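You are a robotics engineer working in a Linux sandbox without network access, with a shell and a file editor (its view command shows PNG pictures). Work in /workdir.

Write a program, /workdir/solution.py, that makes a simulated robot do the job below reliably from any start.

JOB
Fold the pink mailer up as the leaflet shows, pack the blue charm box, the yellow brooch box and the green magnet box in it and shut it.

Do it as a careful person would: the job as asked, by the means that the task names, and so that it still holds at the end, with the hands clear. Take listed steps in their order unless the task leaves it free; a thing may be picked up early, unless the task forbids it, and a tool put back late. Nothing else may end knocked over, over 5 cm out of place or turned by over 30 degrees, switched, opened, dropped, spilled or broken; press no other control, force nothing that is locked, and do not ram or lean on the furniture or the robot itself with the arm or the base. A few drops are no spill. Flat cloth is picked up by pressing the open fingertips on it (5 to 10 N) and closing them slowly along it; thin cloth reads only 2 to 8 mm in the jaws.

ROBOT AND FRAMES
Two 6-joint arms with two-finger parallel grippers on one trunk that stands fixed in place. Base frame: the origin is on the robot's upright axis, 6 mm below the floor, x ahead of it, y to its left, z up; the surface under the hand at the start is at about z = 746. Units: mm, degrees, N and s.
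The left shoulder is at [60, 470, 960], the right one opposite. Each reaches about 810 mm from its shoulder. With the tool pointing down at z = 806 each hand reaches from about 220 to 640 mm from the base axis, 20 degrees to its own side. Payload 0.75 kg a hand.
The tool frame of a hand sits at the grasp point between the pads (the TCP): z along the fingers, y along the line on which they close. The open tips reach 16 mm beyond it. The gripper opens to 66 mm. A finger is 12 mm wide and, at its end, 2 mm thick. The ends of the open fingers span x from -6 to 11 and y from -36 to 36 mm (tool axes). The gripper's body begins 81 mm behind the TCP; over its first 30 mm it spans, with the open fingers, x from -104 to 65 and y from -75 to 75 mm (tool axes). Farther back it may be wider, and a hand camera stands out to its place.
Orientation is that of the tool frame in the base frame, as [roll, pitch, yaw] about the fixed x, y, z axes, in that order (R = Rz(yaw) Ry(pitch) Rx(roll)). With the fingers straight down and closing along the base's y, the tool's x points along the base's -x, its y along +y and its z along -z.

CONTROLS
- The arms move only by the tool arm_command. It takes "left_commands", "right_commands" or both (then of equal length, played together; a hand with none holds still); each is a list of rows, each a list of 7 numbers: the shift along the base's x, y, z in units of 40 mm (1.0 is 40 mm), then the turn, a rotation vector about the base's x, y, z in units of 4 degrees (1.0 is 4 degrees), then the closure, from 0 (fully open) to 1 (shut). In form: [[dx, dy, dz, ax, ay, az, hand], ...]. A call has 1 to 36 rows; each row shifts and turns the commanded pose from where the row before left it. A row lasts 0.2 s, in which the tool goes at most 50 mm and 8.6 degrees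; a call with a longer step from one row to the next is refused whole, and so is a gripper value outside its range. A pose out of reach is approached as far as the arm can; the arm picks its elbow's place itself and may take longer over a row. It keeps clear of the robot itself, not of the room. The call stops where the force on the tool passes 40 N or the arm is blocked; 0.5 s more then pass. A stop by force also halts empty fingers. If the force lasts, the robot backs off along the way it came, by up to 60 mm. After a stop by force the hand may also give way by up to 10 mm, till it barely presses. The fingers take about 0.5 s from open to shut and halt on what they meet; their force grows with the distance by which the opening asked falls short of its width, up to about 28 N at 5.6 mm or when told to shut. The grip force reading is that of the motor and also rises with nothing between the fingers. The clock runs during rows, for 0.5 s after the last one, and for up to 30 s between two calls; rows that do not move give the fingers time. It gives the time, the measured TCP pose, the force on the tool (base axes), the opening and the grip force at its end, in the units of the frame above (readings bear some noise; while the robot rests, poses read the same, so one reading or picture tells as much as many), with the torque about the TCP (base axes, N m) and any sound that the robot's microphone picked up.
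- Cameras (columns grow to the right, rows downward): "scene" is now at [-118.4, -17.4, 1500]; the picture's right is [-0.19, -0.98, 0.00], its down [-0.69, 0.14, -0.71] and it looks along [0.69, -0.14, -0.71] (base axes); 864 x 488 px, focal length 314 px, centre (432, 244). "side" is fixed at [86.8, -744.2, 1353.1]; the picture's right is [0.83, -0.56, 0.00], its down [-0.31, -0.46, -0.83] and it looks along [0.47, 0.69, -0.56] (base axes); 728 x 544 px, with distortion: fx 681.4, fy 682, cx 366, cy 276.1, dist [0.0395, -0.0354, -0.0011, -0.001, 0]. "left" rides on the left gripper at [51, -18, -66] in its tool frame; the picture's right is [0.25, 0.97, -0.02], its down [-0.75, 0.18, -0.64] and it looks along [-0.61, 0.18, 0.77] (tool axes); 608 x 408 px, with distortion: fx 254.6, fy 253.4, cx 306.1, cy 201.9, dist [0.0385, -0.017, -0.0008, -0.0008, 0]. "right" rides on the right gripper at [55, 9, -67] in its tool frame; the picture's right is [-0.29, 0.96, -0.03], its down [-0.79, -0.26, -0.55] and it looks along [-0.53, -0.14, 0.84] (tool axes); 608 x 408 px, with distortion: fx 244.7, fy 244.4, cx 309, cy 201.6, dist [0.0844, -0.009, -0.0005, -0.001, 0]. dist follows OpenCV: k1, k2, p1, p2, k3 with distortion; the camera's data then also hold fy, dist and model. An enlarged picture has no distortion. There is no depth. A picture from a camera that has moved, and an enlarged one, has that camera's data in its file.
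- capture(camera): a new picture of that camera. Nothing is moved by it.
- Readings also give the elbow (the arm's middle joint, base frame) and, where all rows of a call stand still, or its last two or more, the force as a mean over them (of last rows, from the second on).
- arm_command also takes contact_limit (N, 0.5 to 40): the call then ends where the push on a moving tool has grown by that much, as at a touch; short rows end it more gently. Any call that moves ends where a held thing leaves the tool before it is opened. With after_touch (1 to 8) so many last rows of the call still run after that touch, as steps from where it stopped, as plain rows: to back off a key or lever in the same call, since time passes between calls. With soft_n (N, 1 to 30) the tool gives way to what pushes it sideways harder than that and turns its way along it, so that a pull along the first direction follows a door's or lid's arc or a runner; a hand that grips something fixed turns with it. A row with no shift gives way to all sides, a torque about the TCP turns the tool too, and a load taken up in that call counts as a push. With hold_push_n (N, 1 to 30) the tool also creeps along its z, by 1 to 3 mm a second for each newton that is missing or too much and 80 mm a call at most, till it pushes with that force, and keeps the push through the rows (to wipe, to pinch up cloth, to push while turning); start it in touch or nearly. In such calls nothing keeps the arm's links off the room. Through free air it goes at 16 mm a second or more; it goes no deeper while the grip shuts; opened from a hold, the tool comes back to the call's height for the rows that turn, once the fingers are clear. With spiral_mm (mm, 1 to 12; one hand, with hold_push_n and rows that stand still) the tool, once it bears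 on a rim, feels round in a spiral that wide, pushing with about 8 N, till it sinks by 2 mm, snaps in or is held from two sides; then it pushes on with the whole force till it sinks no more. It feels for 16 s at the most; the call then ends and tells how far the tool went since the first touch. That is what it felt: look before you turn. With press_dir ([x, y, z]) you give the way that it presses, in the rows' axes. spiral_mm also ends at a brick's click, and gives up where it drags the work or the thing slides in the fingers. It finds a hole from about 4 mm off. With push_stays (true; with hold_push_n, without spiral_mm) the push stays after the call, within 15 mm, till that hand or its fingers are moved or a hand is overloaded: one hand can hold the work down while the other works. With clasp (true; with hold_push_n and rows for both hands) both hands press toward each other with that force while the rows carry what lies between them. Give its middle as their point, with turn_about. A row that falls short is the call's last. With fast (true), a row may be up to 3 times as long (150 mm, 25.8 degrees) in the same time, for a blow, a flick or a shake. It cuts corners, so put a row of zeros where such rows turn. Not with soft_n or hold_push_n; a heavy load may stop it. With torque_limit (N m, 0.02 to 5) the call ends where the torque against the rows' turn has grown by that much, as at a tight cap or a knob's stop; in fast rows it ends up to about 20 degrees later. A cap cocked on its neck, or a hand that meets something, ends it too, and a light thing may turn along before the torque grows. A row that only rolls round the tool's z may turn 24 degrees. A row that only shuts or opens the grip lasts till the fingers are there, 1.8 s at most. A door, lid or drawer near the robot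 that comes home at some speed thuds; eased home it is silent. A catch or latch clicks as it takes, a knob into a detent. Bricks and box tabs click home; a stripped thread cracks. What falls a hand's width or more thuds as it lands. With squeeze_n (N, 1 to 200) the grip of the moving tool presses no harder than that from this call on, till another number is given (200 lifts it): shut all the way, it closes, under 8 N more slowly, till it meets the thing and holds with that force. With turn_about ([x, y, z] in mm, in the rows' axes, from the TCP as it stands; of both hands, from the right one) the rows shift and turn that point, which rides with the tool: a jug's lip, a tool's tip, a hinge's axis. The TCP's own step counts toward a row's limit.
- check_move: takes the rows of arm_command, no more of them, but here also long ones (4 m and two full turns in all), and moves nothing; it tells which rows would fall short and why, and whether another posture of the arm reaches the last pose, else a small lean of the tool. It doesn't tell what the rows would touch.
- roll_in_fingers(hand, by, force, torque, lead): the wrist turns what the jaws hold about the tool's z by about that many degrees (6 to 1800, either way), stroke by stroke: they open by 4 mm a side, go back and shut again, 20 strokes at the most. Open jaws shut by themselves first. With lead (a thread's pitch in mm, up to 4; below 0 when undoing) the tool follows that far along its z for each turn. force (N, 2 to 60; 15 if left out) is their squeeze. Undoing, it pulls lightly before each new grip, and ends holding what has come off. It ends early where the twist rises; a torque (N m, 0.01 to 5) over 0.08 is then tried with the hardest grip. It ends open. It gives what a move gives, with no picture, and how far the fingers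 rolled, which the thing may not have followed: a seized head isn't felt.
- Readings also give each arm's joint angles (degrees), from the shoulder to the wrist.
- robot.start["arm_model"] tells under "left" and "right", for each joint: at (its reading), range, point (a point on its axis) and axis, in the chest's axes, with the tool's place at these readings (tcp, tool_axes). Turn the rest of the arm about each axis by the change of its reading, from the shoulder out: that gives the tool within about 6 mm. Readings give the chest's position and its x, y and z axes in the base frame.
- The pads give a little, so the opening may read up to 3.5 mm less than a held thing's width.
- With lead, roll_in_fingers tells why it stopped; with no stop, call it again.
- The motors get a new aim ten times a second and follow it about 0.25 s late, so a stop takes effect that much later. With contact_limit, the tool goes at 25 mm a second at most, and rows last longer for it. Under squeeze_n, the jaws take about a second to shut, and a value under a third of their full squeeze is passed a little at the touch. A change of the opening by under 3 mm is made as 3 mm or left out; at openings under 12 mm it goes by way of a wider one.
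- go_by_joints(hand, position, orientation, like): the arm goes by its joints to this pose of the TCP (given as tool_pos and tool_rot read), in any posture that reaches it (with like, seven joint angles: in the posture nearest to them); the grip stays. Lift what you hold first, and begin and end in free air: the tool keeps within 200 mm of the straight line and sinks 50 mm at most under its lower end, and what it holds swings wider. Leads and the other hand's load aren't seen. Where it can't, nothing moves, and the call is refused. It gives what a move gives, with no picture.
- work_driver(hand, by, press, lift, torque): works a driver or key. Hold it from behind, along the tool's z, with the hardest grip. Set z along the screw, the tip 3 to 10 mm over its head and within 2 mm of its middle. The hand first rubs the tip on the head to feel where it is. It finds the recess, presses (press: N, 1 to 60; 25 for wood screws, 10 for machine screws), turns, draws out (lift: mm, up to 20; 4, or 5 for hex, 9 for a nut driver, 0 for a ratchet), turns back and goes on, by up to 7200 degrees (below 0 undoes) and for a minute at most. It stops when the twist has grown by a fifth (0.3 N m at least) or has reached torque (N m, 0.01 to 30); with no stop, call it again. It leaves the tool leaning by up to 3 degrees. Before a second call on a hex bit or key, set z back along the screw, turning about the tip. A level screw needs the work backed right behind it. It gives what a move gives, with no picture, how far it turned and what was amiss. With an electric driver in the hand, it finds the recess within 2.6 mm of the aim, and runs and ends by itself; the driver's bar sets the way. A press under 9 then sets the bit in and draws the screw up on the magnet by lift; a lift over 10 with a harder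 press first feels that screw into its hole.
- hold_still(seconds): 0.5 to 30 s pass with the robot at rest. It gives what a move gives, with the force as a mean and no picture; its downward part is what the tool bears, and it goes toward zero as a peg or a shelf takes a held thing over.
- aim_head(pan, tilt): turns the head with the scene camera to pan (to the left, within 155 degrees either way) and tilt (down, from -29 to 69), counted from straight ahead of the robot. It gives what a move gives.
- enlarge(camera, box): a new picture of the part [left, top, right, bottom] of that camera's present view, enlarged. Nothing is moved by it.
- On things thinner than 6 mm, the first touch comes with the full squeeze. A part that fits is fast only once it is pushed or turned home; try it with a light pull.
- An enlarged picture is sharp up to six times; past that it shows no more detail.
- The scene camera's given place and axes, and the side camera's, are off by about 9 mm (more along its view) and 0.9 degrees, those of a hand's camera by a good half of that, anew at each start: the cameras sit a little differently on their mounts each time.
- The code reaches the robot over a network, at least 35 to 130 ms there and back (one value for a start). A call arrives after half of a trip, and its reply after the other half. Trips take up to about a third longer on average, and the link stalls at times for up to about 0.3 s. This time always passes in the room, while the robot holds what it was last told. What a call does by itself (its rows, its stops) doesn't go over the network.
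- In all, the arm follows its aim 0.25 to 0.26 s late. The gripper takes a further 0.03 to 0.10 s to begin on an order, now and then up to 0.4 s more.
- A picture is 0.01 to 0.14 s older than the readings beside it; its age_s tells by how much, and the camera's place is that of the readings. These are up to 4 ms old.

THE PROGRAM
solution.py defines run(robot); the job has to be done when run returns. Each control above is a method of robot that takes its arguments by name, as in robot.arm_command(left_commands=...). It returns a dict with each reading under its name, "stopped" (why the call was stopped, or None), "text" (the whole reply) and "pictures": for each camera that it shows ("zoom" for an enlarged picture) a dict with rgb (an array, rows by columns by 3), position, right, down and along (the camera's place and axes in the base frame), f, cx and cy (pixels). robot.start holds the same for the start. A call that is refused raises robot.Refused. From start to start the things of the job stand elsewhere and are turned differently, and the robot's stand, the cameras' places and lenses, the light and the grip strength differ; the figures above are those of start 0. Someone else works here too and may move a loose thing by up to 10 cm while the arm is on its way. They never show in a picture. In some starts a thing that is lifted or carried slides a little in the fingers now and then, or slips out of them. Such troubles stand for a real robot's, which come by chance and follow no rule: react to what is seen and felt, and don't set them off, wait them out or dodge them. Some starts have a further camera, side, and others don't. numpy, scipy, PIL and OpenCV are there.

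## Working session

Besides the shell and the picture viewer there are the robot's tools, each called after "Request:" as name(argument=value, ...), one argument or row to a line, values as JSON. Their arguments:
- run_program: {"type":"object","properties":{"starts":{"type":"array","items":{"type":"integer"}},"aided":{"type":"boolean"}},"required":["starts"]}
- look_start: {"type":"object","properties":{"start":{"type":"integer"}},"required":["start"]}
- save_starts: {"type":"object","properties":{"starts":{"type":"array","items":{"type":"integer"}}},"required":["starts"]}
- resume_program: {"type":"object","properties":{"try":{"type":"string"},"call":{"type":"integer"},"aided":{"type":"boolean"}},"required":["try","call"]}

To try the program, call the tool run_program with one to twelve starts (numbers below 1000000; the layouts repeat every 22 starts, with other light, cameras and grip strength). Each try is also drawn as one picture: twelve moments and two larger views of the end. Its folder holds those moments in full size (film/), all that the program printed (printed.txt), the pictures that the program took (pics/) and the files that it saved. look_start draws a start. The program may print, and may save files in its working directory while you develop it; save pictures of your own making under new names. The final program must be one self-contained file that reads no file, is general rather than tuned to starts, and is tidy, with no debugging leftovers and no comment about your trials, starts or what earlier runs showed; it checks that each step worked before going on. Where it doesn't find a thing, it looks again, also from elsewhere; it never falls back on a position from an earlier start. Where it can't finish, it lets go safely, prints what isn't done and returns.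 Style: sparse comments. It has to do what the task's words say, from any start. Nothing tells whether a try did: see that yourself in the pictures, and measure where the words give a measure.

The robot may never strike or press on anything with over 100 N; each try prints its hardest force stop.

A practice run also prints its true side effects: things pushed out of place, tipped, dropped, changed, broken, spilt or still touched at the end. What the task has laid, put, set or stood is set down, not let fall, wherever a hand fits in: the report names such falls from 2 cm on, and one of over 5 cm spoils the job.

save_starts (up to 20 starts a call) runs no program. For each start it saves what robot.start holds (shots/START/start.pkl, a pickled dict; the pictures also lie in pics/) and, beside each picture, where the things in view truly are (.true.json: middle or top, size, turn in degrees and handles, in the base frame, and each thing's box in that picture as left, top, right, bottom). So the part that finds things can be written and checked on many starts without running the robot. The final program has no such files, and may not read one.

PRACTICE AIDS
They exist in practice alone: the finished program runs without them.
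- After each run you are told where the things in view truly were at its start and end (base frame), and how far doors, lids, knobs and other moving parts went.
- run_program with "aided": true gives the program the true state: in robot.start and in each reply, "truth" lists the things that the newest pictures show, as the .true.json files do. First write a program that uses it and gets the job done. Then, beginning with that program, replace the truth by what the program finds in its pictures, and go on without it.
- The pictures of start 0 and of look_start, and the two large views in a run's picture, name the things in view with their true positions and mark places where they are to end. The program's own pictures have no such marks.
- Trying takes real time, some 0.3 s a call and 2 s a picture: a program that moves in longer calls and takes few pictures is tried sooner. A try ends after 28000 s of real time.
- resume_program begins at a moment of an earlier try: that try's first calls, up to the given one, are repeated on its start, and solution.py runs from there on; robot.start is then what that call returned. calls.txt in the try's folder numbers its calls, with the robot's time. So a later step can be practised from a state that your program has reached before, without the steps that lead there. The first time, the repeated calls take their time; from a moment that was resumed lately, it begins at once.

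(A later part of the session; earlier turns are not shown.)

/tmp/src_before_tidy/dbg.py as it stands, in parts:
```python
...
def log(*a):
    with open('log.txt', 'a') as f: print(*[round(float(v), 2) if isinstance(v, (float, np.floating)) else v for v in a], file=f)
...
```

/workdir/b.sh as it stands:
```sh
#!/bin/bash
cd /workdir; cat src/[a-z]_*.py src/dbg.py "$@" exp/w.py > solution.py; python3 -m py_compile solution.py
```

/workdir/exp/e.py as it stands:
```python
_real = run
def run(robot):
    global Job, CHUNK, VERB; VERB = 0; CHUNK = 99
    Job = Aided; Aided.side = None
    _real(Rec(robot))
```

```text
truly, at the start (base frame, mm): pink mailer middle [382.0, -274.0, 749.0], turned -105.0 degrees; blue charm box middle [364.0, 36.0, 761.0], turned 144.0 degrees; pink mailer inside top [386.0, -275.0, 750.0], turned -105.0 degrees; yellow brooch box middle [371.0, 110.0, 761.0], turned -3.0 degrees; green magnet box middle [364.0, 187.0, 761.0], turned -46.0 degrees; pink mailer front wall middle [297.0, -251.0, 749.0], turned to 0.0 degrees (shut 90.0, open 0.0); pink mailer left front ear middle [329.0, -140.0, 749.0], turned to -0.0 degrees (shut 90.0, open 0.0); pink mailer left outer wall middle [415.0, -153.0, 749.0], turned to -0.0 degrees (shut 90.0, open 0.0); pink mailer back wall middle [467.0, -297.0, 749.0], turned to -0.0 degrees (shut 90.0, open 0.0); pink mailer right front ear middle [268.0, -362.0, 749.0], turned to -0.0 degrees (shut 90.0, open 0.0); pink mailer right outer wall middle [349.0, -394.0, 749.0], turned to -0.0 degrees (shut 90.0, open 0.0); white order tray middle [371.0, 116.0, 753.0], turned 175.0 degrees; pink mailer left wall top middle [424.0, -119.0, 749.0], turned to 0.0 degrees (shut 90.0, open 0.0); pink mailer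 left back ear middle [496.0, -186.0, 749.0], turned to 0.0 degrees (shut 90.0, open 0.0); pink mailer right wall top middle [340.0, -428.0, 749.0], turned to 0.0 degrees (shut 90.0, open 0.0); pink mailer right back ear middle [435.0, -407.0, 749.0], turned to 0.0 degrees (shut 90.0, open 0.0)
truly, at the end (base frame, mm): pink mailer middle [386.0, -273.0, 749.0], turned -104.0 degrees; blue charm box middle [364.0, 36.0, 761.0], turned 144.0 degrees; pink mailer inside top [390.0, -274.0, 750.0], turned -104.0 degrees; yellow brooch box middle [371.0, 110.0, 761.0], turned -3.0 degrees; green magnet box middle [364.0, 187.0, 761.0], turned -46.0 degrees; pink mailer left inner wall middle [434.0, -85.0, 749.0], turned to 0.2 degrees (shut 90.0, open 0.0); pink mailer left wall top middle [425.0, -118.0, 749.0], turned to -0.2 degrees (shut 90.0, open 0.0); pink mailer left outer wall middle [417.0, -152.0, 749.0], turned to -0.0 degrees (shut 90.0, open 0.0); pink mailer left front ear middle [331.0, -140.0, 757.0], turned to 0.7 degrees (shut 90.0, open 0.0); pink mailer left back ear middle [498.0, -183.0, 749.0], turned to 1.0 degrees (shut 90.0, open 0.0); pink mailer left lid wing middle [581.0, -214.0, 749.0], turned to 1.2 degrees (shut 90.0, open 0.0); pink mailer front wall middle [302.0, -251.0, 757.0], turned to 15.7 degrees (shut 90.0, open 0.0); pink mailer back wall middle [471.0, -295.0, 749.0], turned to -0.0 degrees (shut 90.0, open 0.0); white order tray middle [371.0, 116.0, 753.0], turned 175.0 degrees; pink mailer lid middle [555.0, -316.0, 749.0], turned to 0.0 degrees (shut 90.0, open 0.0); red hat flower middle [597.0, 140.0, 764.0], turned -93.0 degrees
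truly, parts that move: pink mailer front wall turns from 90 (shut) to 0 (open) degrees: 0 at the start, 0 to 39.7 on the way, 15.7 at the end; pink mailer left front ear turns from 90 (shut) to 0 (open) degrees: -0 at the start, -0 to 3.6 on the way, 0.7 at the end; pink mailer left outer wall turns from 90 (shut) to 0 (open) degrees: -0 at the start, -0.1 to 4.2 on the way, -0 at the end; pink mailer back wall turns from 90 (shut) to 0 (open) degrees: -0 at the start, -0 to 0.3 on the way, -0 at the end; pink mailer right front ear turns from 90 (shut) to 0 (open) degrees: -0 at the start, -0 to -0 on the way, -0 at the end; pink mailer right outer wall turns from 90 (shut) to 0 (open) degrees: -0 at the start, -0.1 to 0.8 on the way, 0 at the end; pink mailer left wall top turns from 90 (shut) to 0 (open) degrees: 0 at the start, -0.2 to 0 on the way, -0.2 at the end; pink mailer left back ear turns from 90 (shut) to 0 (open) degrees: 0 at the start, 0 to 3.9 on the way, 1 at the end

start 103: the program ran to its end; ended at 308 s after 139 calls; force stops 0; side effects: mailer left inner is still touched; picture: runs/115_start103/film.png
truly, at the start (base frame, mm): pink mailer middle [469.0, -234.0, 747.0], turned -113.0 degrees; blue charm box middle [454.0, 153.0, 759.0], turned -159.0 degrees; pink mailer inside top [473.0, -235.0, 749.0], turned -113.0 degrees; yellow brooch box middle [463.0, 219.0, 759.0], turned -158.0 degrees; green magnet box middle [421.0, 80.0, 759.0], turned 20.0 degrees; white order tray middle [446.0, 155.0, 752.0], turned 173.0 degrees; pink mailer front wall middle [388.0, -200.0, 747.0], turned to 0.0 degrees (shut 90.0, open 0.0); pink mailer right front ear middle [345.0, -306.0, 747.0], turned to -0.0 degrees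 (shut 90.0, open 0.0); pink mailer left front ear middle [434.0, -94.0, 747.0], turned to -0.0 degrees (shut 90.0, open 0.0); pink mailer right outer wall middle [421.0, -349.0, 747.0], turned to -0.0 degrees (shut 90.0, open 0.0); pink mailer right wall top middle [407.0, -381.0, 747.0], turned to 0.0 degrees (shut 90.0, open 0.0); pink mailer right inner wall middle [394.0, -413.0, 747.0], turned to 0.0 degrees (shut 90.0, open 0.0); pink mailer left inner wall middle [545.0, -55.0, 747.0], turned to 0.0 degrees (shut 90.0, open 0.0); pink mailer back wall middle [550.0, -268.0, 747.0], turned to -0.0 degrees (shut 90.0, open 0.0); pink mailer left outer wall middle [518.0, -118.0, 747.0], turned to -0.0 degrees (shut 90.0, open 0.0); apple doll arm middle [613.0, 222.0, 767.0], turned -96.0 degrees
truly, at the end (base frame, mm): pink mailer middle [433.0, -279.0, 747.0], turned -103.0 degrees; blue charm box middle [454.0, 153.0, 759.0], turned -159.0 degrees; pink mailer inside top [436.0, -280.0, 749.0], turned -103.0 degrees; yellow brooch box middle [463.0, 219.0, 759.0], turned -158.0 degrees; green magnet box middle [421.0, 80.0, 759.0], turned 20.0 degrees; pink mailer left inner wall middle [477.0, -90.0, 747.0], turned to 0.3 degrees (shut 90.0, open 0.0); pink mailer left wall top middle [469.0, -124.0, 747.0], turned to -0.2 degrees (shut 90.0, open 0.0); pink mailer left outer wall middle [461.0, -158.0, 747.0], turned to -0.1 degrees (shut 90.0, open 0.0); pink mailer left front ear middle [376.0, -148.0, 756.0], turned to -0.0 degrees (shut 90.0, open 0.0); pink mailer left back ear middle [543.0, -187.0, 747.0], turned to -0.0 degrees (shut 90.0, open 0.0); pink mailer left lid wing middle [627.0, -217.0, 747.0], turned to 0.1 degrees (shut 90.0,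 open 0.0); pink mailer front wall middle [348.0, -260.0, 756.0], turned to 15.7 degrees (shut 90.0, open 0.0); pink mailer back wall middle [518.0, -299.0, 747.0], turned to -0.1 degrees (shut 90.0, open 0.0); white order tray middle [446.0, 155.0, 752.0], turned 173.0 degrees; pink mailer lid middle [602.0, -319.0, 747.0], turned to 0.1 degrees (shut 90.0, open 0.0); pink mailer right inner wall middle [389.0, -467.0, 756.0], turned to 15.8 degrees (shut 90.0, open 0.0)
truly, parts that move: pink mailer front wall turns from 90 (shut) to 0 (open) degrees: 0 at the start, -0.1 to 38.9 on the way, 15.7 at the end; pink mailer right front ear turns from 90 (shut) to 0 (open) degrees: -0 at the start, -0 to 5.6 on the way, 0.6 at the end; pink mailer left front ear turns from 90 (shut) to 0 (open) degrees: -0 at the start, -0 to -0 on the way, -0 at the end; pink mailer right outer wall turns from 90 (shut) to 0 (open) degrees: -0 at the start, -0 to 0.5 on the way, 0.1 at the end; pink mailer right wall top turns from 90 (shut) to 0 (open) degrees: 0 at the start, -0.2 to 0.2 on the way, -0.1 at the end; pink mailer right inner wall turns from 90 (shut) to 0 (open) degrees: 0 at the start, 0 to 38.9 on the way, 15.8 at the end; pink mailer left inner wall turns from 90 (shut) to 0 (open) degrees: 0 at the start, 0 to 1 on the way, 0.3 at the end; pink mailer back wall turns from 90 (shut) to 0 (open) degrees: -0 at the start, -0.1 to -0 on the way, -0.1 at the end
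```

```bash
cd /workdir; cat > dev/pr.py <<'EOF'
import re,glob,sys
for f in sorted(glob.glob(f'/workdir/runs/{sys.argv[1]}_start*/log.txt')):
    out=[]; top=0
    for l in open(f):
        if l.startswith('> prise'): out.append(''.join(w[0] for w in l.split()[3:])); top=0
        if m:=re.search(r'wall ([\d.]+)$',l): top=max(top,float(m[1]))
        if m:=re.match(r"\s+rocked (\S+) (\S+)",l): out[-1]+=('+' if float(m[2])>5 else '-')+f'{top:.0f}'
        if l.startswith(('TROUBLE','reach','Traceback')): out.append(l[:40].strip())
    print(f.split('/')[3],*out)
EOF
python3 dev/pr.py 115
```

```text
115_start100 fw+38 riw+40 rlw-40
115_start103 fw+39 riw+39 rlw+40
115_start104 fw+38 riw+40 rlw-38
115_start84 fw-34 riw+39 rlw+40
115_start85 fw+39 riw-39 rlw-39
115_start89 fw+39 riw+40 rlw-40
115_start91 fw-12 fw TROUBLE the right arm was stopped in row riw+39 rlw-39
115_start92 fw-24 fw+50 riw+40 rlw-39
115_start95 fw+39 riw+40 rlw+41
115_start96 fw-12 fw+40 riw+40 rlw-40
```

```bash
cd /workdir && cat tidy.sh && ./tidy.sh && wc -l solution.py && cat src/h_job.py
```

```text
#!/bin/bash
cd /workdir; python3 - <<'P'
import glob,re
s='\n\n\n'.join(open(f).read().strip('\n') for f in sorted(glob.glob('src/[a-z]_*.py')))+'\n'
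s=''.join(l for l in s.splitlines(True) if not re.match(r'\s*(log\w*\(|self\.peek\(|if VERB|self\.debug|LAST\[)',l))
open('solution.py','w').write(s); compile(s,'s','exec')
print(len(s.splitlines()),'lines; longest',max(map(len,s.splitlines())),re.findall(r'\blog_|[^.]\blog\(|peek|VERB|CHUNK|debug|LAST|truth',s))
P
2116 lines; longest 120 []
2116 solution.py
# ---------------------------------------------------------------- the job

# Where the arms reach the mailer best in each stage, and which side of it the left hand holds.
Stage = namedtuple("Stage", "name x y heading side")
FRONT = Stage("front wall", 410, -240, -8, 1)
BACK = Stage("back wall", 390, -235, -12, 1)
FLANKS = {-1: Stage("right side", 410, -240, -5, 1), 1: Stage("left side", 405, -160, 192, -1)}
LID = Stage("lid's flaps", 400, -155, 192, -1)
PACKING = Stage("packing", 400, -155, 192, None)
ARRANGING = Stage("arranging", 400, -155, 192, -1)
SHUTTING = Stage("shutting", 400, -155, 192, -1)
Step = namedtuple("Step", "stage name actions result")


def widened(points, margin):
    return (points[:, None] + margin * np.array([X, -X, Y, -Y])).reshape(-1, 3)


class Job(Packer):
    def __init__(self, robot):
        super().__init__(robot)
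        self.head = Head(robot)
        self.tries, self.setbacks = Counter(), Counter()
        self.stage = self.before = self.tint = self.last = None
        self.result, self.packed = {}, False

    def prepare(self):
        """Finds the flat blank, and uses it to calibrate the head and both arms."""
        for y in (-150, -300, 0):
            try:
                for arm in (self.left, self.right):
                    arm.park()
                self.find_mailer(vec(400, y, 0))
                self.calibrate(self.right)
                self.settle(FRONT)
                return self.calibrate(self.left)
            except Trouble as trouble:
                self.recover(trouble)
        raise Trouble("could not get ready to fold")

    def find_mailer(self, point):
        self.head.face(point)
        self.mailer = self.before = Mailer(self.head.find_blank())
        pink = pinkness(self.head.wide.rgb)
        card = np.median(sample(pink, self.head.wide.project(self.mailer.cloud())[None]))
        self.tint = (max(0, np.median(pink[robot_mask(self.head.wide.rgb, 3, 3) == 0])), card)
        for y in (-420, 130):
            self.scan(y)

    def calibrate(self, arm):
        blank = self.mailer
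        calibrate_arm(arm, blank.place, survey(arm, blank.place))
        if arm is self.left:
            arm.park()
        self.observe()
        if np.abs(self.mailer.corners() - blank.corners()).max() > 10:
            raise Moved("the mailer has moved")

    def observe(self):
        """Looks at the mailer with the head and the right hand, and updates its place and shape."""
        packing = self.stage in (PACKING, ARRANGING) or bool(self.items) and not self.packed
        self.stand_back(packing)
        fixed = {}
        for s in self.locked:
            fixed |= dict(zip(side_panels(s), (90, 80, 100)))
            fixed |= {name: 90 for end in ENDS.values() for name in (f"{end} wall", f"{SIDES[s]} {end} ear")}
        before, result = self.before.moved(self.mailer.place).bent(fixed), self.result
        balls = self.arms_in_view()
        for margin in (35, 150):
            points = widened(np.r_[before.corners(), before.bent(result).corners()], margin)
            views = self.head.zoom(points), hand_zoom(self.right, points)
            sights = [Sight(view, self.tint, balls) for view in views]
            self.debug = (sights, before, result, fixed, balls)
            shape = fit_shape(sights, before, result, fixed)
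            if sights[0].agreement(shape) > 0.7 and views[0].inside(views[0].project(shape.corners())).mean() > 0.9:
                self.mailer, self.before, self.result = shape, shape, {}
                self.locked |= {s for s in SIDES if self.stays_rolled(s)}
                if packing:
                    self.find_boxes()
                return
        raise Trouble("the mailer cannot be made out")

    def stays_rolled(self, s):
        """Whether a side that was rolled in before stands shut, even though its tabs were not heard."""
        outer, top, inner = side_panels(s)
        m = self.mailer
        return self.tries[f"roll the {inner} in"] and m[outer] > 85 and m[top] + m[inner] > 165

    def scan(self, y):
        """An enlarged view of the table round this y, which also renews the clutter map there."""
        view = self.head.zoom([(x, y + side, 0) for x in (200, 680) for side in (-270, 270)])
        self.clutter.look(view, self.mailer)
        return view

    def box_views(self):
        yield hand_zoom(self.right, apply(self.mailer.place, [(u, v, 20) for u in (-70, 70) for v in (-110, 110)]))
        yield self.scan(130)
        yield hand_view(self.right)
        for y in (-300, -100, 100, 300):
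            yield self.head.zoom([(x, y + side, 0) for x in (200, 580) for side in (-150, 150)])
        self.let_go()
        for arm, y in ((self.left, 230), (self.right, -130)):  # the robot's deck hides this strip from the head
            self.rest(arm.partner)
            self.travel(arm, Way(vec(290, y, 210), rz(165 * arm.side) @ DOWN, OPEN))
            yield hand_view(arm)

    def find_boxes(self):
        if not self.held:
            self.rest(self.left)
        self.items = {}
        for view in self.box_views():
            for name, hue in HUES.items():
                if name not in self.items and (item := find_box(view, hue)):
                    self.items[name] = item
            if len(self.items) == len(HUES):
                log('   boxes', *[np.int_(np.r_[apply(invert(self.mailer.place), i.place[0])[:2], wrap(rotvec(i.place[1])[2] - self.mailer.heading, 180), i.size[1]]) for _, i in sorted(self.items.items())])
                return
        raise Trouble(f"the {' and the '.join(set(HUES) - set(self.items))} cannot be found")

    def arms_in_view(self):
        return [ball for arm in (self.left, self.right) for ball in zip(*arm_balls(arm, arm.joints, arm.width)[:2])]

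    def approach(self, arm, way):
        """Travels up to the mailer and checks that it is still there."""
        self.travel(arm, way)
        if not self.held:
            sight = Sight(self.head.zoom(widened(self.mailer.corners(), 70)), self.tint, self.arms_in_view())
            moved = sight.locate(self.mailer)
            if sight.agreement(moved) > sight.agreement(self.mailer) + 0.15:
                self.mailer = moved
                raise Moved("the mailer has moved")

    def flat(self, panel, *edge):
        return self.mailer.at(panel, *edge, 0)[2] < 9

    def further(self, step, angle):
        """A crease that has sprung back too far is folded further the next time."""
        return angle + 4 * min(2, self.tries[step])

    def due(self, step, panel, low, high):
        slack = 4 * (self.tries[step] > 0 and step != self.last)
        return not low - slack <= self.mailer[panel] <= high + slack

    def wall_steps(self):
        spots = (-30, 30, 60)
        sides_begun = any(self.mailer[f"right {end} ear"] > 30 for end in ENDS.values())
        if self.flat("front wall", -119.5, 0):
            step = "prise the front wall"
            force = max(13, 16 - 1.5 * self.setbacks[step])
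            actions = [self.prise("front wall", (-117.5, 101 * s), 40, self.tries[step], force, (48, OPEN), 8 * s)
                       for s in (-1, 1)]
            yield Step(FRONT, step, actions, {"front wall": 16})
        if self.mailer["front wall"] < 55:
            yield Step(FRONT, "raise the front wall", map(self.raise_front_wall, spots), {"front wall": 70})
        if self.due(step := "crease the front wall", "front wall", 85, 180) and not sides_begun:
            yield Step(FRONT, step, [self.press_front_wall(v, self.further(step, 149)) for v in spots],
                       {"front wall": 91, "left front ear": -22, "right front ear": -22})
        if self.flat("right lid wing", 182, -136.2):
            step, wing = "prise the lid", "right lid wing"
            yield Step(BACK, step, [self.prise(wing, (182, -136.2), 36, self.tries[step])], {wing: 15})
        if self.due(step := "fold the back wall", "back wall", 85, 180) and not sides_begun:
            yield Step(BACK, step, [self.fold_back_wall(min(164, self.further(step, 161)))],
                       {"back wall": 91, "lid": -42, "right lid wing": 5, "left back ear": -28, "right back ear": -28})

    def side_steps(self, s):
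        m, stage = self.mailer, FLANKS[s]
        outer, top, inner = names = side_panels(s)
        if m[outer] < 33 and self.flat(inner, 0, 224.3 * s):
            step = f"prise the {inner}"
            yield Step(stage, step, [self.prise(inner, (0, 224.3 * s), 40, self.tries[step])], {inner: 16})
        for end in ENDS:
            ear = f"{SIDES[s]} {ENDS[end]} ear"
            if self.due(step := f"fold the {ear}", ear, 84, 97) and m[top] + m[inner] < 70:
                angles = [77] if m[ear] > 90 else [a for a in (self.further(step, 152), 80, 60, 40) if a > m[ear] + 40]
                yield Step(stage, step, [self.fold_ear(s, end, angle) for angle in angles], {ear: 90})
        if m[outer] < 33:
            yield Step(stage, f"raise the {outer}", [self.raise_side(s)], dict(zip(names, (47, 0, 22))))
        yield Step(stage, f"roll the {inner} in", [self.roll_side(s)], dict(zip(names, (90, 80, 100))))

    def lid_steps(self):
        for s, side in SIDES.items():
            wing = f"{side} lid wing"
            if self.due(step := f"fold the {wing}", wing, 82, 97):
                most = 79 if self.mailer[wing] > 90 else self.further(step, 152)
                actions = [self.fold_wing(s, most, lift) for lift in (0, 8, 14)]
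                yield Step(LID, step, actions, {wing: 90, "tuck flap": -12})
        if self.mailer["tuck flap"] < 45:
            actions = [self.fold_flap(s, angle) for angle in (120, 105) for s in SIDES]
            yield Step(LID, "fold the tuck flap", actions, {"tuck flap": 70})

    def folding_steps(self):
        """What is still to be folded, in order."""
        yield from self.wall_steps()
        for s in FLANKS:
            if s not in self.locked:
                yield from self.side_steps(s)
        yield from self.lid_steps()

    def packing_steps(self):
        """The outer two boxes go in first, far enough apart for the fingers that bring the third."""
        if self.packed:
            return
        if len(self.items) < len(HUES):
            yield Step(PACKING, "look for the boxes", [], {})
        local = {name: apply(invert(self.mailer.place), item.corners()) for name, item in self.items.items()}
        inside = [name for name in local if (np.abs(local[name].mean(0)[:2]) < (50, 85)).all()]
        inside.sort(key=lambda name: local[name][:, 1].mean())
        width = np.median([item.size[1] for item in self.items.values()])
        pitch = width + (7 if len(inside) < 3 else 1)
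        sides = [[], [np.sign(local[name][:, 1].mean()) for name in inside], [-1, 1], [-1, 0, 1]][len(inside)]
        for name, s in zip(inside, sides):
            u, v, _ = local[name].T
            astray = (s * v).min() < width / 2 + 2.5 if len(inside) < 3 else np.abs(v).max() > 79 or u.min() < -46
            if astray and self.tries[step := f"set the {name} right, with {len(inside)} packed"] < 2:
                yield Step(ARRANGING, step, [self.nudge(self.right, name, self.slot(s * pitch))], {})
        s = 1 if not inside else -sum(sides)
        yield from self.fetching_steps(set(local) - set(inside), self.slot(28 * s), s * (pitch - 28))
        self.packed = True

    def fetching_steps(self, names, goal, shove):
        """The right hand packs a box that it reaches well; else one is first brought into its reach."""
        places = {name: self.items[name].place for name in names}
        names = sorted(names, key=lambda name: np.linalg.norm(places[name][0] - self.right.shoulder))
        for name in names:
            limit = TOO_DEAR if self.tries[f"hand the {name} over"] else 130
            if next(self.carry(self.right, name, goal, shove)).cost < limit:
                yield Step(PACKING, f"pack the {name}", [self.carry(self.right, name, goal, shove)], {})
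        for name in sorted(names, key=lambda name: deck_room(self.right, places[name][0]) < 64):
            p, Q = places[name]
            room, step = deck_room(self.right, p), f"draw the {name} away from the robot"
            if room < 64 and self.tries[step] + self.setbacks[step] < 2:
                nudges = [self.nudge(arm, name, (p + (80 - room) * X, Q)) for arm in (self.right, self.left)]
                yield Step(PACKING, step, nudges, {})
            relays = (self.relay(name, spot, goal, shove) for spot in self.free_spots(name))
            yield Step(PACKING, f"hand the {name} over", relays, {})

    def next_step(self):
        for steps in (self.folding_steps(), self.packing_steps())[bool(self.items):]:
            for step in steps:
                return step
        lid = self.mailer["lid"]
        if 10 < lid < 68 and self.last == "shut the lid":
            return Step(SHUTTING, "curl the tuck flap", [self.curl_flap()], {"lid": 28, "tuck flap": 85})
        if lid < 80:
            return Step(SHUTTING, "shut the lid", [self.shut()], {"lid": 91, "tuck flap": 88})
        if lid < (180, 89.5, 87)[min(2, self.tries[step := "press the lid home"])]:
            return Step(SHUTTING, step, [self.press_lid()], {"lid": 91})

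    def price_at(self, place, stage, limit=TOO_DEAR):
        """The price of the most cramped of a stage's remaining steps, were the mailer at that place."""
        twin, worst, priced = copy(self), 0, set()
        twin.left, twin.mailer = copy(self.left), self.mailer.moved(place)
        twin.spare = 2 if place is self.mailer.place else 4
        if stage.side and (self.held != stage.side or place is not self.mailer.place):
            worst, twin.left.goal, twin.left.gap = next(twin.hold(stage.side))
        while worst < limit and (step := twin.next_step()) and step.stage is stage and step.name not in priced:
            priced.add(step.name)
            worst = max(worst, self.cheapest(step.actions)[1].cost)
            twin.mailer = twin.mailer.bent(step.result)
        return worst

    def trip_price(self, place):
        twin = copy(self)
        twin.left = copy(self.left)
        twin.left.goal = self.left.inverse(vec(330, 480, 250), DOWN)
        return self.cheapest(twin.shoves(place))[1].cost

    def best_place(self, stage):
        """A free place on the table where the arms have room for a stage."""
        best = (self.price_at(self.mailer.place, stage) - 30, self.mailer.place)
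        home, shifts = vec(stage.x, stage.y, 0), np.mgrid[-100:61:10, -150:121:15, 0:1].reshape(3, -1).T
        options, costs = [], []
        for swing in range(-36, 37, 6) if best[0] > AMPLE else ():
            options.extend(shifts + swing * Z)
            costs.extend(self.blocked(self.mailer.moved((home, rz(stage.heading + swing))), shifts))
        if options:
            scaled = np.array(options) / [30, 60, 12]
            ranks = costs + 6 * (scaled ** 2).sum(1)
            for _ in range(20):
                i = ranks.argmin()
                place = (home + options[i] * [1, 1, 0], rz(stage.heading + options[i][2]))
                limit = min(TOO_DEAR, best[0] - costs[i])
                price = self.price_at(place, stage, limit)
                if price < limit and (trip := self.trip_price(place)) < TOO_DEAR:
                    best = min(best, (costs[i] + price + max(0, trip - 30), place), key=lambda entry: entry[0])
                if best[0] < AMPLE:
                    break
                ranks += 30 * np.exp(-((scaled - scaled[i]) ** 2).sum(1))
        log('  place', stage.name, best[0], best[1][0], bearing(*best[1][1][1::-1, 0]))
        return best[1]

    def settle(self, stage):
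        """Brings the mailer to a good place for a stage."""
        if self.held and self.held != stage.side:
            self.let_go()
            self.observe()
        for _ in range(4 * (stage is not PACKING)):
            p, Q = self.best_place(stage)
            if np.linalg.norm(p - self.mailer.place[0]) < 6 and abs(rotvec(Q @ self.mailer.place[1].T)[2]) < 3:
                break
            if self.held:
                self.let_go()
                self.observe()
            self.do(*self.shoves((p, Q)))
            self.observe()
        self.stage = stage

    def recover(self, trouble):
        """Puts back a box that is still in a hand, and takes both hands off the work."""
        print(f"Setback: {trouble}")
        log('TROUBLE', trouble)
        self.stage = None
        for arm in (self.right, self.left)[:1 if self.held else 2]:
            with suppress(Trouble):
                if (way := arm.loaded) and arm.width > way.gap + 8:
                    self.travel(arm, way._replace(p=way.p + 40 * Z))
                    arm.move([way], 30)
            arm.squeeze, arm.loaded = 200, None
            with suppress(Trouble):
                if arm.aim[0][2] < 220:
                    arm.grip(min(OPEN, arm.width + 14))
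                    arm.shift(-40 * arm.aim[1][:, 2])
        with suppress(Trouble):
            self.let_go()

    def advance(self, step):
        """Does the next thing that a step needs: placing the mailer, holding it, or the step itself."""
        if self.stage is not step.stage:
            self.settle(step.stage)
        elif self.held != step.stage.side:
            self.do(self.hold(step.stage.side))
            self.observe()
        elif self.held and self.robot.hold_still(seconds=0.5)["left_force"][2] < 9:
            raise Moved("the left hand has lost its hold")
        else:
            self.result = step.result
            if step.actions:
                self.do(*step.actions)
            self.observe()
            self.tries[step.name] += 1
            self.last = step.name

    def regain(self, trouble):
        for _ in range(3):
            self.recover(trouble)
            try:
                return self.observe()
            except Trouble as again:
                trouble = again
        raise trouble

    def work(self):
        while step := self.next_step():
            if self.tries[step.name] > 7 or self.setbacks[step.name] > 6:
                raise Trouble(f"could not {step.name}")
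            log('>', step.name)
            try:
                self.advance(step)
            except Trouble as trouble:
                self.setbacks[step.name] += 1
                self.regain(trouble)

    def withdraw(self):
        if self.mailer:
            self.let_go()
            for arm in (self.right, self.left):
                self.rest(arm)


def run(robot):
    job = Job(robot)
    try:
        job.prepare()
        job.work()
        print("The mailer is folded, packed and shut.")
    except (Trouble, robot.Refused) as trouble:
        job.recover(trouble)
        undone = ["folded", "packed", "shut"][bool(job.items) + job.packed:]
        print(f"Not done: {trouble}. The mailer is not {' or '.join(undone)}.")
    with suppress(Trouble):
        job.withdraw()
```

```bash
cd /workdir && cat dev/sim.py | head -80; cat dev/ck.py | head -60; ls runs | tail -30
```

```text
from ck import *
import ck
NAMES=['fing'] * 48 + ['rail'] * 7 + ['motor', 'mount', 'mount', 'cam', 'wrist', 'wrist'] + ['fore'] * 5
def offline(j,show=True):
    def play(arm,steps,speed,free):
        q=steps[:,:6]; sh=j.crowding(arm,q,steps[-1,6],j.surroundings(arm,j.mailer)); t,n=np.unravel_index(sh.argmax(),sh.shape)
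        if show: print('  move',arm.name[0],len(q),'->',arm.forward(q[-1])[0].round(),q[-1].round(),'margin',round(joint_margin(q).min()),'short',round(sh.max()),NAMES[n],t,arm_balls(arm,q[t],steps[-1,6])[0][n].round())
        arm.goal=arm.joints=q[-1]; arm.gap=arm.width=steps[-1,6]; arm.push=steps[-1,7:]
    def move(arm,path,speed=60,free=False):
        steps=arm.trace(path,arm.goal)
        if joint_margin(steps[1:,:6]).min()<-1.5: i=joint_margin(steps[:,:6]).argmin(); print('  CANNOT',i,len(steps),steps[i,:6].round(),steps[0,:6].round(),steps[-1,:6].round())
        play(arm,steps,speed,free)
    Arm.play=play; Arm.move=move; Arm.grip=lambda a,g: setattr(a,'gap',g)
    Fake.hold_still=lambda s,**k: {}
    j.approach=j.travel
if __name__=='__main__':
    ck.CHUNK=99
    for c in sys.argv[1:]:
        j=load(c); offline(j); s=j.next_step(); print(c,s.name,show(j.mailer)); j.do(*s.actions)
import re,glob,sys,time,pickle
for _f in sorted(glob.glob('/workdir/src/[a-z]_*.py'))+['/workdir/src/dbg.py','/workdir/exp/h.py']: exec(compile(open(_f).read(),_f,'exec'))
def log(*a): print(*[round(float(v),1) if isinstance(v,(float,np.floating)) else v for v in a])
class Fake:
    start={}; Refused=Exception
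def load(p): return begin(Fake(),p)
sys.path.insert(0,'/workdir/dev'); from util import sheet
def mk(d):
    v=View.__new__(View); v.rgb=np.float32(d['rgb']); v.frame,v.focal,v.centre=d['frame'],d['focal'],d['centre']; v.dist=d.get('dist',np.zeros(5)); v.size=vec(*v.rgb.shape[1::-1]); return v
Watched = Aided
106_start93
107_start93
108_start103
108_start104
108_start105
108_start107
108_start108
108_start109
108_start112
108_start114
108_start115
108_start95
108_start96
108_start98
109_start104
110_start103
111_start104
112_start103
113_start104
114_start103
115_start100
115_start103
115_start104
115_start84
115_start85
115_start89
115_start91
115_start92
115_start95
115_start96
```

```bash
cd /workdir && grep -n "def press_lid" -A32 src/g_pack.py; grep -n "def shut" -A45 src/g_pack.py; ls runs/108_start107/*.pkl | tail -5; cd dev && python3 sim.py 108_start107/c536 2>&1 | tail -20
```

```text
runs/108_start107/v475.pkl
runs/108_start107/v496.pkl
runs/108_start107/v516.pkl
runs/108_start107/v524.pkl
runs/108_start107/v536.pkl
108_start107/c536 press the lid home (417,-213) y-145 lid=89 tuck=57 Lw=89 Rw=87
   plan r 5@-55 5@-55 5@-55 5@-55 5@-55 5@-55 5@-55
  move r 38 -> [ 441. -197.  108.] [34. 27. 89.  5. 64. 90.] margin 31 short 1 cam 36 [ 429. -163.  213.]
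  move r 5 -> [ 441. -197.   80.] [34. 30. 91.  5. 60. 90.] margin 37 short 0 fing 0 [ 447. -200.  114.]
  move r 3 -> [ 441. -197.   68.] [34. 31. 91.  5. 58. 90.] margin 36 short 0 fing 0 [ 447. -200.   86.]
  move r 3 -> [ 441. -197.   65.] [34. 32. 91.  5. 58. 90.] margin 35 short 0 fing 0 [ 447. -200.   74.]
  move r 2 -> [ 441. -197.   65.] [34. 32. 91.  5. 58. 90.] margin 35 short 0 fing 0 [ 447. -200.   71.]
  move r 8 -> [ 443. -200.  110.] [34. 27. 89.  5. 64. 90.] margin 35 short 0 fing 0 [ 447. -200.   71.]
```

```bash
cd /workdir && grep -n "def press_lid" -A32 src/*.py | cut -d- -f3- | head -60; grep -n "def shut" -A45 src/*.py | cut -d- -f3- | head -70; tail -12 runs/108_start107/log.txt
```

```text
src/f_fold.py:423:    def press_lid(self):
        """Presses the lid home near its front edge."""
        m, home = self.mailer, self.mailer.bent({"lid": 91})
        R, cost = leaning(m.place[1] @ X, -Z, np.arange(-40, 41, 5))

        def key(shape, clear=0, push=0):
            p = shape.at("lid", 205, 0, -BOARD / 2) + (clear + 5.2 * np.abs(R[:, 2, :1])) * Z
            return Key(p, R, 0, shape, -push * Z, cost)

        yield from self.stroke([key(m, clear) for clear in (40, 12, 0)], [key(home), key(home, 0, 12)], [key(home)], 6)
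src/f_fold.py:394:    def shut(self):
        """One finger pushes the lid over while the other steers its flap behind the front wall."""
        m, arm = self.mailer, self.right
        ahead = -m.place[1] @ X
        R, cost = leaning(ahead, -Z, np.arange(-40, 41, 5))

        def key(lid, flap, tilt, gap):
            shape, T = m.bent({"lid": lid, "tuck flap": flap}), about(np.cross(ahead, Z), tilt)
            tip = shape.at("lid", np.interp(lid, [-35, 0, 25], [218, 205, 180]), 0, -BOARD / 2)
            return Key(tip + T @ ahead * (gap + 2) / 2, T @ R, gap, shape, cost=cost)

        flap, lid = m["tuck flap"], np.clip(m["lid"], 30, 56)
        tipping, tucking = ([key(*row) for row in between(rows)] for rows in (
            [(m["lid"], flap, 40, 0), (lid, flap, 102 - lid, 0), (lid, flap, 102 - lid, OPEN),
             (lid, flap, 66 - lid, OPEN), (lid, 110, 46 - lid, 46), (lid, 124, 42 - lid, 37)],
            [(lid + 3, 124, 39 - lid, 37), (60, 124, -14, 37), (72, 118, -12, 40), (74, 110, -6, 52), (77, 100, 16, 54),
             (90, 90, 8, 52)]))
        keys = [shifted(tipping[0], -d * m.normal("lid") + d * Z / 2) for d in (30, 14)] + tipping + tucking
        away = shifted(keys[-1], 60 * Z)
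        pick = yield from self.choose(arm, keys + [away])
        self.travel(arm, pick(keys[0]))
        arm.move([pick(keys[1])], 50, True)
        arm.move(map(pick, tipping), 40)
        arm.move(map(pick, tucking), 40)
        arm.move([pick(keys[-1]._replace(push=-9 * Z))])
        self.robot.hold_still(seconds=10)
        self.mailer = away.mailer
        arm.move([pick(away)], 40)

    def press_lid(self):
        """Presses the lid home near its front edge."""
        m, home = self.mailer, self.mailer.bent({"lid": 91})
        R, cost = leaning(m.place[1] @ X, -Z, np.arange(-40, 41, 5))

        def key(shape, clear=0, push=0):
            p = shape.at("lid", 205, 0, -BOARD / 2) + (clear + 5.2 * np.abs(R[:, 2, :1])) * Z
            return Key(p, R, 0, shape, -push * Z, cost)

        yield from self.stroke([key(m, clear) for clear in (40, 12, 0)], [key(home), key(home, 0, 12)], [key(home)], 6)
   seen [-1.8 -0.3  0. ] [69.4 45.  18.7] [68.2 44.2 18.3]
   felt 0.97
   width 42.9 44.2 [-2.4 -1.5 -5.1]
   boxes [ 3 52 -1 44] [  3 -53   0  44] [ 5  0  0 44]
  c516 1297s/1636 (416,-213) y-146 lid=-49 tuck=61 Lw=89 Rw=90
> shut the lid
  place shutting 14.08 [ 416.3 -212.6    0. ] -145.75
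> shut the lid
   hold 16.49 [ 0  0 22] [-1.6  0.5  2. ]
  c524 1317s/1654 (417,-213) y-146 lid=-49 tuck=61 Lw=89 Rw=87
> shut the lid
  c536 1365s/1738 (417,-213) y-145 lid=89 tuck=57 Lw=89 Rw=87
```

```bash
cd /workdir && ./b.sh exp/h.py exp/e.py && wc -l solution.py
```

```text
2283 solution.py
```

Request:
run_program(
  starts=[116,117,118,119,120,121,122,123,124,125,126,127],
)

```text
start 116: the program ran to its end; ended at 1643 s after 631 calls; force stops 0; side effects: none; picture: runs/116_start116/film.png
truly, at the start (base frame, mm): pink mailer middle [410.0, -276.0, 751.0], turned -31.0 degrees; blue charm box middle [426.0, 77.0, 763.0], turned 74.0 degrees; pink mailer inside top [412.0, -272.0, 752.0], turned -31.0 degrees; yellow brooch box middle [506.0, 64.0, 763.0], turned 4.0 degrees; green magnet box middle [361.0, 48.0, 763.0], turned 92.0 degrees; white order tray middle [426.0, 68.0, 755.0], turned -76.0 degrees; pink mailer left lid wing middle [411.0, -72.0, 751.0], turned to 0.0 degrees (shut 90.0, open 0.0); pink mailer left back ear middle [357.0, -142.0, 751.0], turned to 0.0 degrees (shut 90.0, open 0.0); pink mailer left outer wall middle [304.0, -211.0, 751.0], turned to -0.0 degrees (shut 90.0, open 0.0); pink mailer tuck flap middle [544.0, -56.0, 751.0], turned to -0.0 degrees (shut 90.0, open 0.0); pink mailer left wall top middle [274.0, -193.0, 751.0], turned to -0.0 degrees (shut 90.0, open 0.0); pink mailer lid middle [501.0, -127.0, 751.0], turned to -0.0 degrees (shut 90.0, open 0.0); pink mailer back wall middle [456.0, -200.0, 751.0], turned to -0.0 degrees (shut 90.0, open 0.0); pink mailer left front ear middle [267.0, -290.0, 751.0], turned to -0.0 degrees (shut 90.0, open 0.0); pink mailer left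 inner wall middle [244.0, -175.0, 751.0], turned to -0.0 degrees (shut 90.0, open 0.0); pink mailer front wall middle [365.0, -351.0, 751.0], turned to 0.0 degrees (shut 90.0, open 0.0)
truly, at the end (base frame, mm): pink mailer middle [412.0, -125.0, 751.0], turned 119.0 degrees; blue charm box middle [380.0, -84.0, 762.0], turned -147.0 degrees; pink mailer inside top [409.0, -127.0, 752.0], turned 119.0 degrees; yellow brooch box middle [405.0, -129.0, 762.0], turned 29.0 degrees; green magnet box middle [430.0, -176.0, 762.0], turned -155.0 degrees; pink doll bodice middle [555.0, 364.0, 776.0], turned -89.0 degrees; pink mailer left wall top middle [456.0, -204.0, 815.0], turned to 79.7 degrees (shut 90.0, open 0.0); pink mailer left back ear middle [429.0, -219.0, 781.0], turned to 89.5 degrees (shut 90.0, open 0.0); round doll plinth middle [600.0, 487.0, 808.0], turned -89.0 degrees; pink mailer left outer wall middle [458.0, -207.0, 783.0], turned to 89.6 degrees (shut 90.0, open 0.0); pink mailer left lid wing middle [451.0, -198.0, 789.0], turned to 89.1 degrees (shut 90.0, open 0.0); pink mailer left inner wall middle [454.0, -201.0, 784.0], turned to 99.5 degrees (shut 90.0, open 0.0); apple doll arm middle [543.0, 283.0, 772.0], turned -89.0 degrees; plain doll arm middle [614.0, 373.0, 769.0], turned -89.0 degrees; pink mailer back wall middle [363.0, -152.0, 783.0], turned to 90.9 degrees (shut 90.0, open 0.0); doll work board middle [636.0, 487.0, 760.0], turned -89.0 degrees
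truly, parts that move: pink mailer left lid wing turns from 90 (shut) to 0 (open) degrees: 0 at the start, 0 to 149 on the way, 89.1 at the end; pink mailer left back ear turns from 90 (shut) to 0 (open) degrees: 0 at the start, -77 to 153.1 on the way, 89.5 at the end; pink mailer left outer wall turns from 90 (shut) to 0 (open) degrees: -0 at the start, -11.4 to 90.4 on the way, 89.6 at the end; pink mailer tuck flap turns from 90 (shut) to 0 (open) degrees: -0 at the start, -30.2 to 123.8 on the way, 88.2 at the end; pink mailer left wall top turns from 90 (shut) to 0 (open) degrees: -0 at the start, -0.4 to 98.8 on the way, 79.7 at the end; pink mailer lid turns from 90 (shut) to 0 (open) degrees: -0 at the start, -79.2 to 91.5 on the way, 91.4 at the end; pink mailer back wall turns from 90 (shut) to 0 (open) degrees: -0 at the start, -0.4 to 92.9 on the way, 90.9 at the end; pink mailer left front ear turns from 90 (shut) to 0 (open) degrees: -0 at the start, -35.8 to 149.3 on the way, 89.5 at the end
Setback: the right arm was held back by the robot's body
Setback: the yellow brooch box has moved
The mailer is folded, packed and shut.

start 117: the program ran to its end; ended at 1521 s after 580 calls; force stops 0; side effects: none; picture: runs/116_start117/film.png
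truly, at the start (base frame, mm): pink mailer middle [392.0, -240.0, 751.0], turned -118.0 degrees; blue charm box middle [404.0, 68.0, 763.0], turned 159.0 degrees; pink mailer inside top [396.0, -242.0, 753.0], turned -118.0 degrees; yellow brooch box middle [400.0, 159.0, 763.0], turned 41.0 degrees; green magnet box middle [397.0, 242.0, 763.0], turned 118.0 degrees; white order tray middle [400.0, 159.0, 756.0], turned -178.0 degrees; pink mailer left front ear middle [370.0, -98.0, 751.0], turned to -0.0 degrees (shut 90.0, open 0.0); pink mailer back wall middle [470.0, -282.0, 751.0], turned to -0.0 degrees (shut 90.0, open 0.0); pink mailer front wall middle [315.0, -199.0, 751.0], turned to 0.0 degrees (shut 90.0, open 0.0); pink mailer right outer wall middle [333.0, -350.0, 751.0], turned to -0.0 degrees (shut 90.0, open 0.0); pink mailer right back ear middle [414.0, -383.0, 751.0], turned to 0.0 degrees (shut 90.0, open 0.0); pink mailer left inner wall middle [484.0, -69.0, 751.0], turned to 0.0 degrees (shut 90.0, open 0.0); pink mailer right front ear middle [262.0, -301.0, 751.0], turned to -0.0 degrees (shut 90.0, open 0.0); pink mailer right wall top middle [317.0, -381.0, 751.0], turned to 0.0 degrees (shut 90.0, open 0.0); pink mailer left outer wall middle [451.0, -130.0, 751.0], turned to -0.0 degrees (shut 90.0, open 0.0); pink mailer left wall top middle [468.0, -99.0, 751.0], turned to 0.0 degrees (shut 90.0, open 0.0)
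truly, at the end (base frame, mm): pink mailer middle [404.0, -162.0, 751.0], turned 103.0 degrees; blue charm box middle [411.0, -215.0, 762.0], turned -168.0 degrees; pink mailer inside top [400.0, -163.0, 753.0], turned 103.0 degrees; yellow brooch box middle [386.0, -113.0, 762.0], turned 13.0 degrees; green magnet box middle [399.0, -164.0, 762.0], turned -167.0 degrees; pink mailer left wall top middle [424.0, -250.0, 815.0], turned to 80.2 degrees (shut 90.0, open 0.0); pink mailer left back ear middle [394.0, -257.0, 781.0], turned to 89.5 degrees (shut 90.0, open 0.0); teal t-shirt middle [504.0, -657.0, 772.0], its own corners (two of the hem, then the upper outer ends) [[451.0, -672.0, 753.0], [509.0, -652.0, 751.0], [527.0, -723.0, 751.0], [478.0, -537.0, 751.0]], the middle of its top edge [554.0, -629.0, 752.0], 22% lying open; pink mailer left outer wall middle [425.0, -253.0, 783.0], turned to 89.6 degrees (shut 90.0, open 0.0); pink mailer left lid wing middle [421.0, -243.0, 789.0], turned to 89.1 degrees (shut 90.0, open 0.0); pink mailer left inner wall middle [423.0, -247.0, 784.0], turned to 99.0 degrees (shut 90.0, open 0.0); pink mailer left front ear middle [455.0, -243.0, 782.0], turned to 89.5 degrees (shut 90.0, open 0.0); pink doll bodice middle [600.0, 329.0, 776.0], turned -98.0 degrees; pink mailer back wall middle [350.0, -175.0, 783.0], turned to 90.9 degrees (shut 90.0, open 0.0); pink mailer lid middle [404.0, -162.0, 812.0], turned to 91.3 degrees (shut 90.0, open 0.0); apple doll arm middle [576.0, 256.0, 772.0], turned -98.0 degrees
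truly, parts that move: pink mailer left front ear turns from 90 (shut) to 0 (open) degrees: -0 at the start, -27.8 to 149.1 on the way, 89.5 at the end; pink mailer back wall turns from 90 (shut) to 0 (open) degrees: -0 at the start, -0.9 to 92.4 on the way, 90.9 at the end; pink mailer front wall turns from 90 (shut) to 0 (open) degrees: 0 at the start, 0 to 148.3 on the way, 89.4 at the end; pink mailer right outer wall turns from 90 (shut) to 0 (open) degrees: -0 at the start, -0.1 to 90.5 on the way, 89.6 at the end; pink mailer right back ear turns from 90 (shut) to 0 (open) degrees: 0 at the start, -73.3 to 156 on the way, 89.5 at the end; pink mailer left inner wall turns from 90 (shut) to 0 (open) degrees: 0 at the start, 0 to 110.7 on the way, 99 at the end; pink mailer right front ear turns from 90 (shut) to 0 (open) degrees: -0 at the start, -27.8 to 151.7 on the way, 89.5 at the end; pink mailer right wall top turns from 90 (shut) to 0 (open) degrees: 0 at the start, -0.3 to 99.1 on the way, 94.5 at the end
The mailer is folded, packed and shut.

start 118: the program ran to its end; ended at 1501 s after 584 calls; force stops 0; side effects: none; picture: runs/116_start118/film.png
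truly, at the start (base frame, mm): pink mailer middle [382.0, -274.0, 749.0], turned -105.0 degrees; blue charm box middle [364.0, 36.0, 761.0], turned 144.0 degrees; pink mailer inside top [386.0, -275.0, 750.0], turned -105.0 degrees; yellow brooch box middle [371.0, 110.0, 761.0], turned -3.0 degrees; green magnet box middle [364.0, 187.0, 761.0], turned -46.0 degrees; pink mailer back wall middle [467.0, -297.0, 749.0], turned to -0.0 degrees (shut 90.0, open 0.0); pink mailer right outer wall middle [349.0, -394.0, 749.0], turned to -0.0 degrees (shut 90.0, open 0.0); pink mailer front wall middle [297.0, -251.0, 749.0], turned to 0.0 degrees (shut 90.0, open 0.0); pink mailer right back ear middle [435.0, -407.0, 749.0], turned to 0.0 degrees (shut 90.0, open 0.0); pink mailer right wall top middle [340.0, -428.0, 749.0], turned to 0.0 degrees (shut 90.0, open 0.0); pink mailer right front ear middle [268.0, -362.0, 749.0], turned to -0.0 degrees (shut 90.0, open 0.0); pink mailer right inner wall middle [331.0, -461.0, 749.0], turned to 0.0 degrees (shut 90.0, open 0.0); white order tray middle [371.0, 116.0, 753.0], turned 175.0 degrees; pink mailer left outer wall middle [415.0, -153.0, 749.0], turned to -0.0 degrees (shut 90.0, open 0.0); pink mailer lid middle [550.0, -320.0, 749.0], turned to -0.0 degrees (shut 90.0, open 0.0); pink mailer left back ear middle [496.0, -186.0, 749.0], turned to 0.0 degrees (shut 90.0, open 0.0)
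truly, at the end (base frame, mm): pink mailer middle [402.0, -207.0, 749.0], turned 90.0 degrees; blue charm box middle [400.0, -259.0, 760.0], turned 179.0 degrees; pink mailer inside top [398.0, -207.0, 750.0], turned 90.0 degrees; yellow brooch box middle [398.0, -157.0, 760.0], turned -176.0 degrees; green magnet box middle [400.0, -207.0, 760.0], turned -180.0 degrees; pink mailer left wall top middle [402.0, -297.0, 812.0], turned to 79.9 degrees (shut 90.0, open 0.0); pink mailer left back ear middle [371.0, -297.0, 779.0], turned to 89.5 degrees (shut 90.0, open 0.0); pink mailer left outer wall middle [402.0, -301.0, 781.0], turned to 89.6 degrees (shut 90.0, open 0.0); pink mailer left lid wing middle [401.0, -290.0, 786.0], turned to 89.1 degrees (shut 90.0, open 0.0); pink mailer left inner wall middle [402.0, -294.0, 782.0], turned to 99.3 degrees (shut 90.0, open 0.0); pink mailer left front ear middle [434.0, -297.0, 779.0], turned to 89.5 degrees (shut 90.0, open 0.0); pink mailer lid middle [401.0, -207.0, 810.0], turned to 91.5 degrees (shut 90.0, open 0.0); pink mailer back wall middle [346.0, -207.0, 780.0], turned to 90.9 degrees (shut 90.0, open 0.0); round doll plinth middle [589.0, 377.0, 806.0], turned -93.0 degrees; pink doll bodice middle [541.0, 266.0, 772.0], turned -93.0 degrees; pink mailer tuck flap middle [456.0, -207.0, 779.0], turned to 88.1 degrees (shut 90.0, open 0.0)
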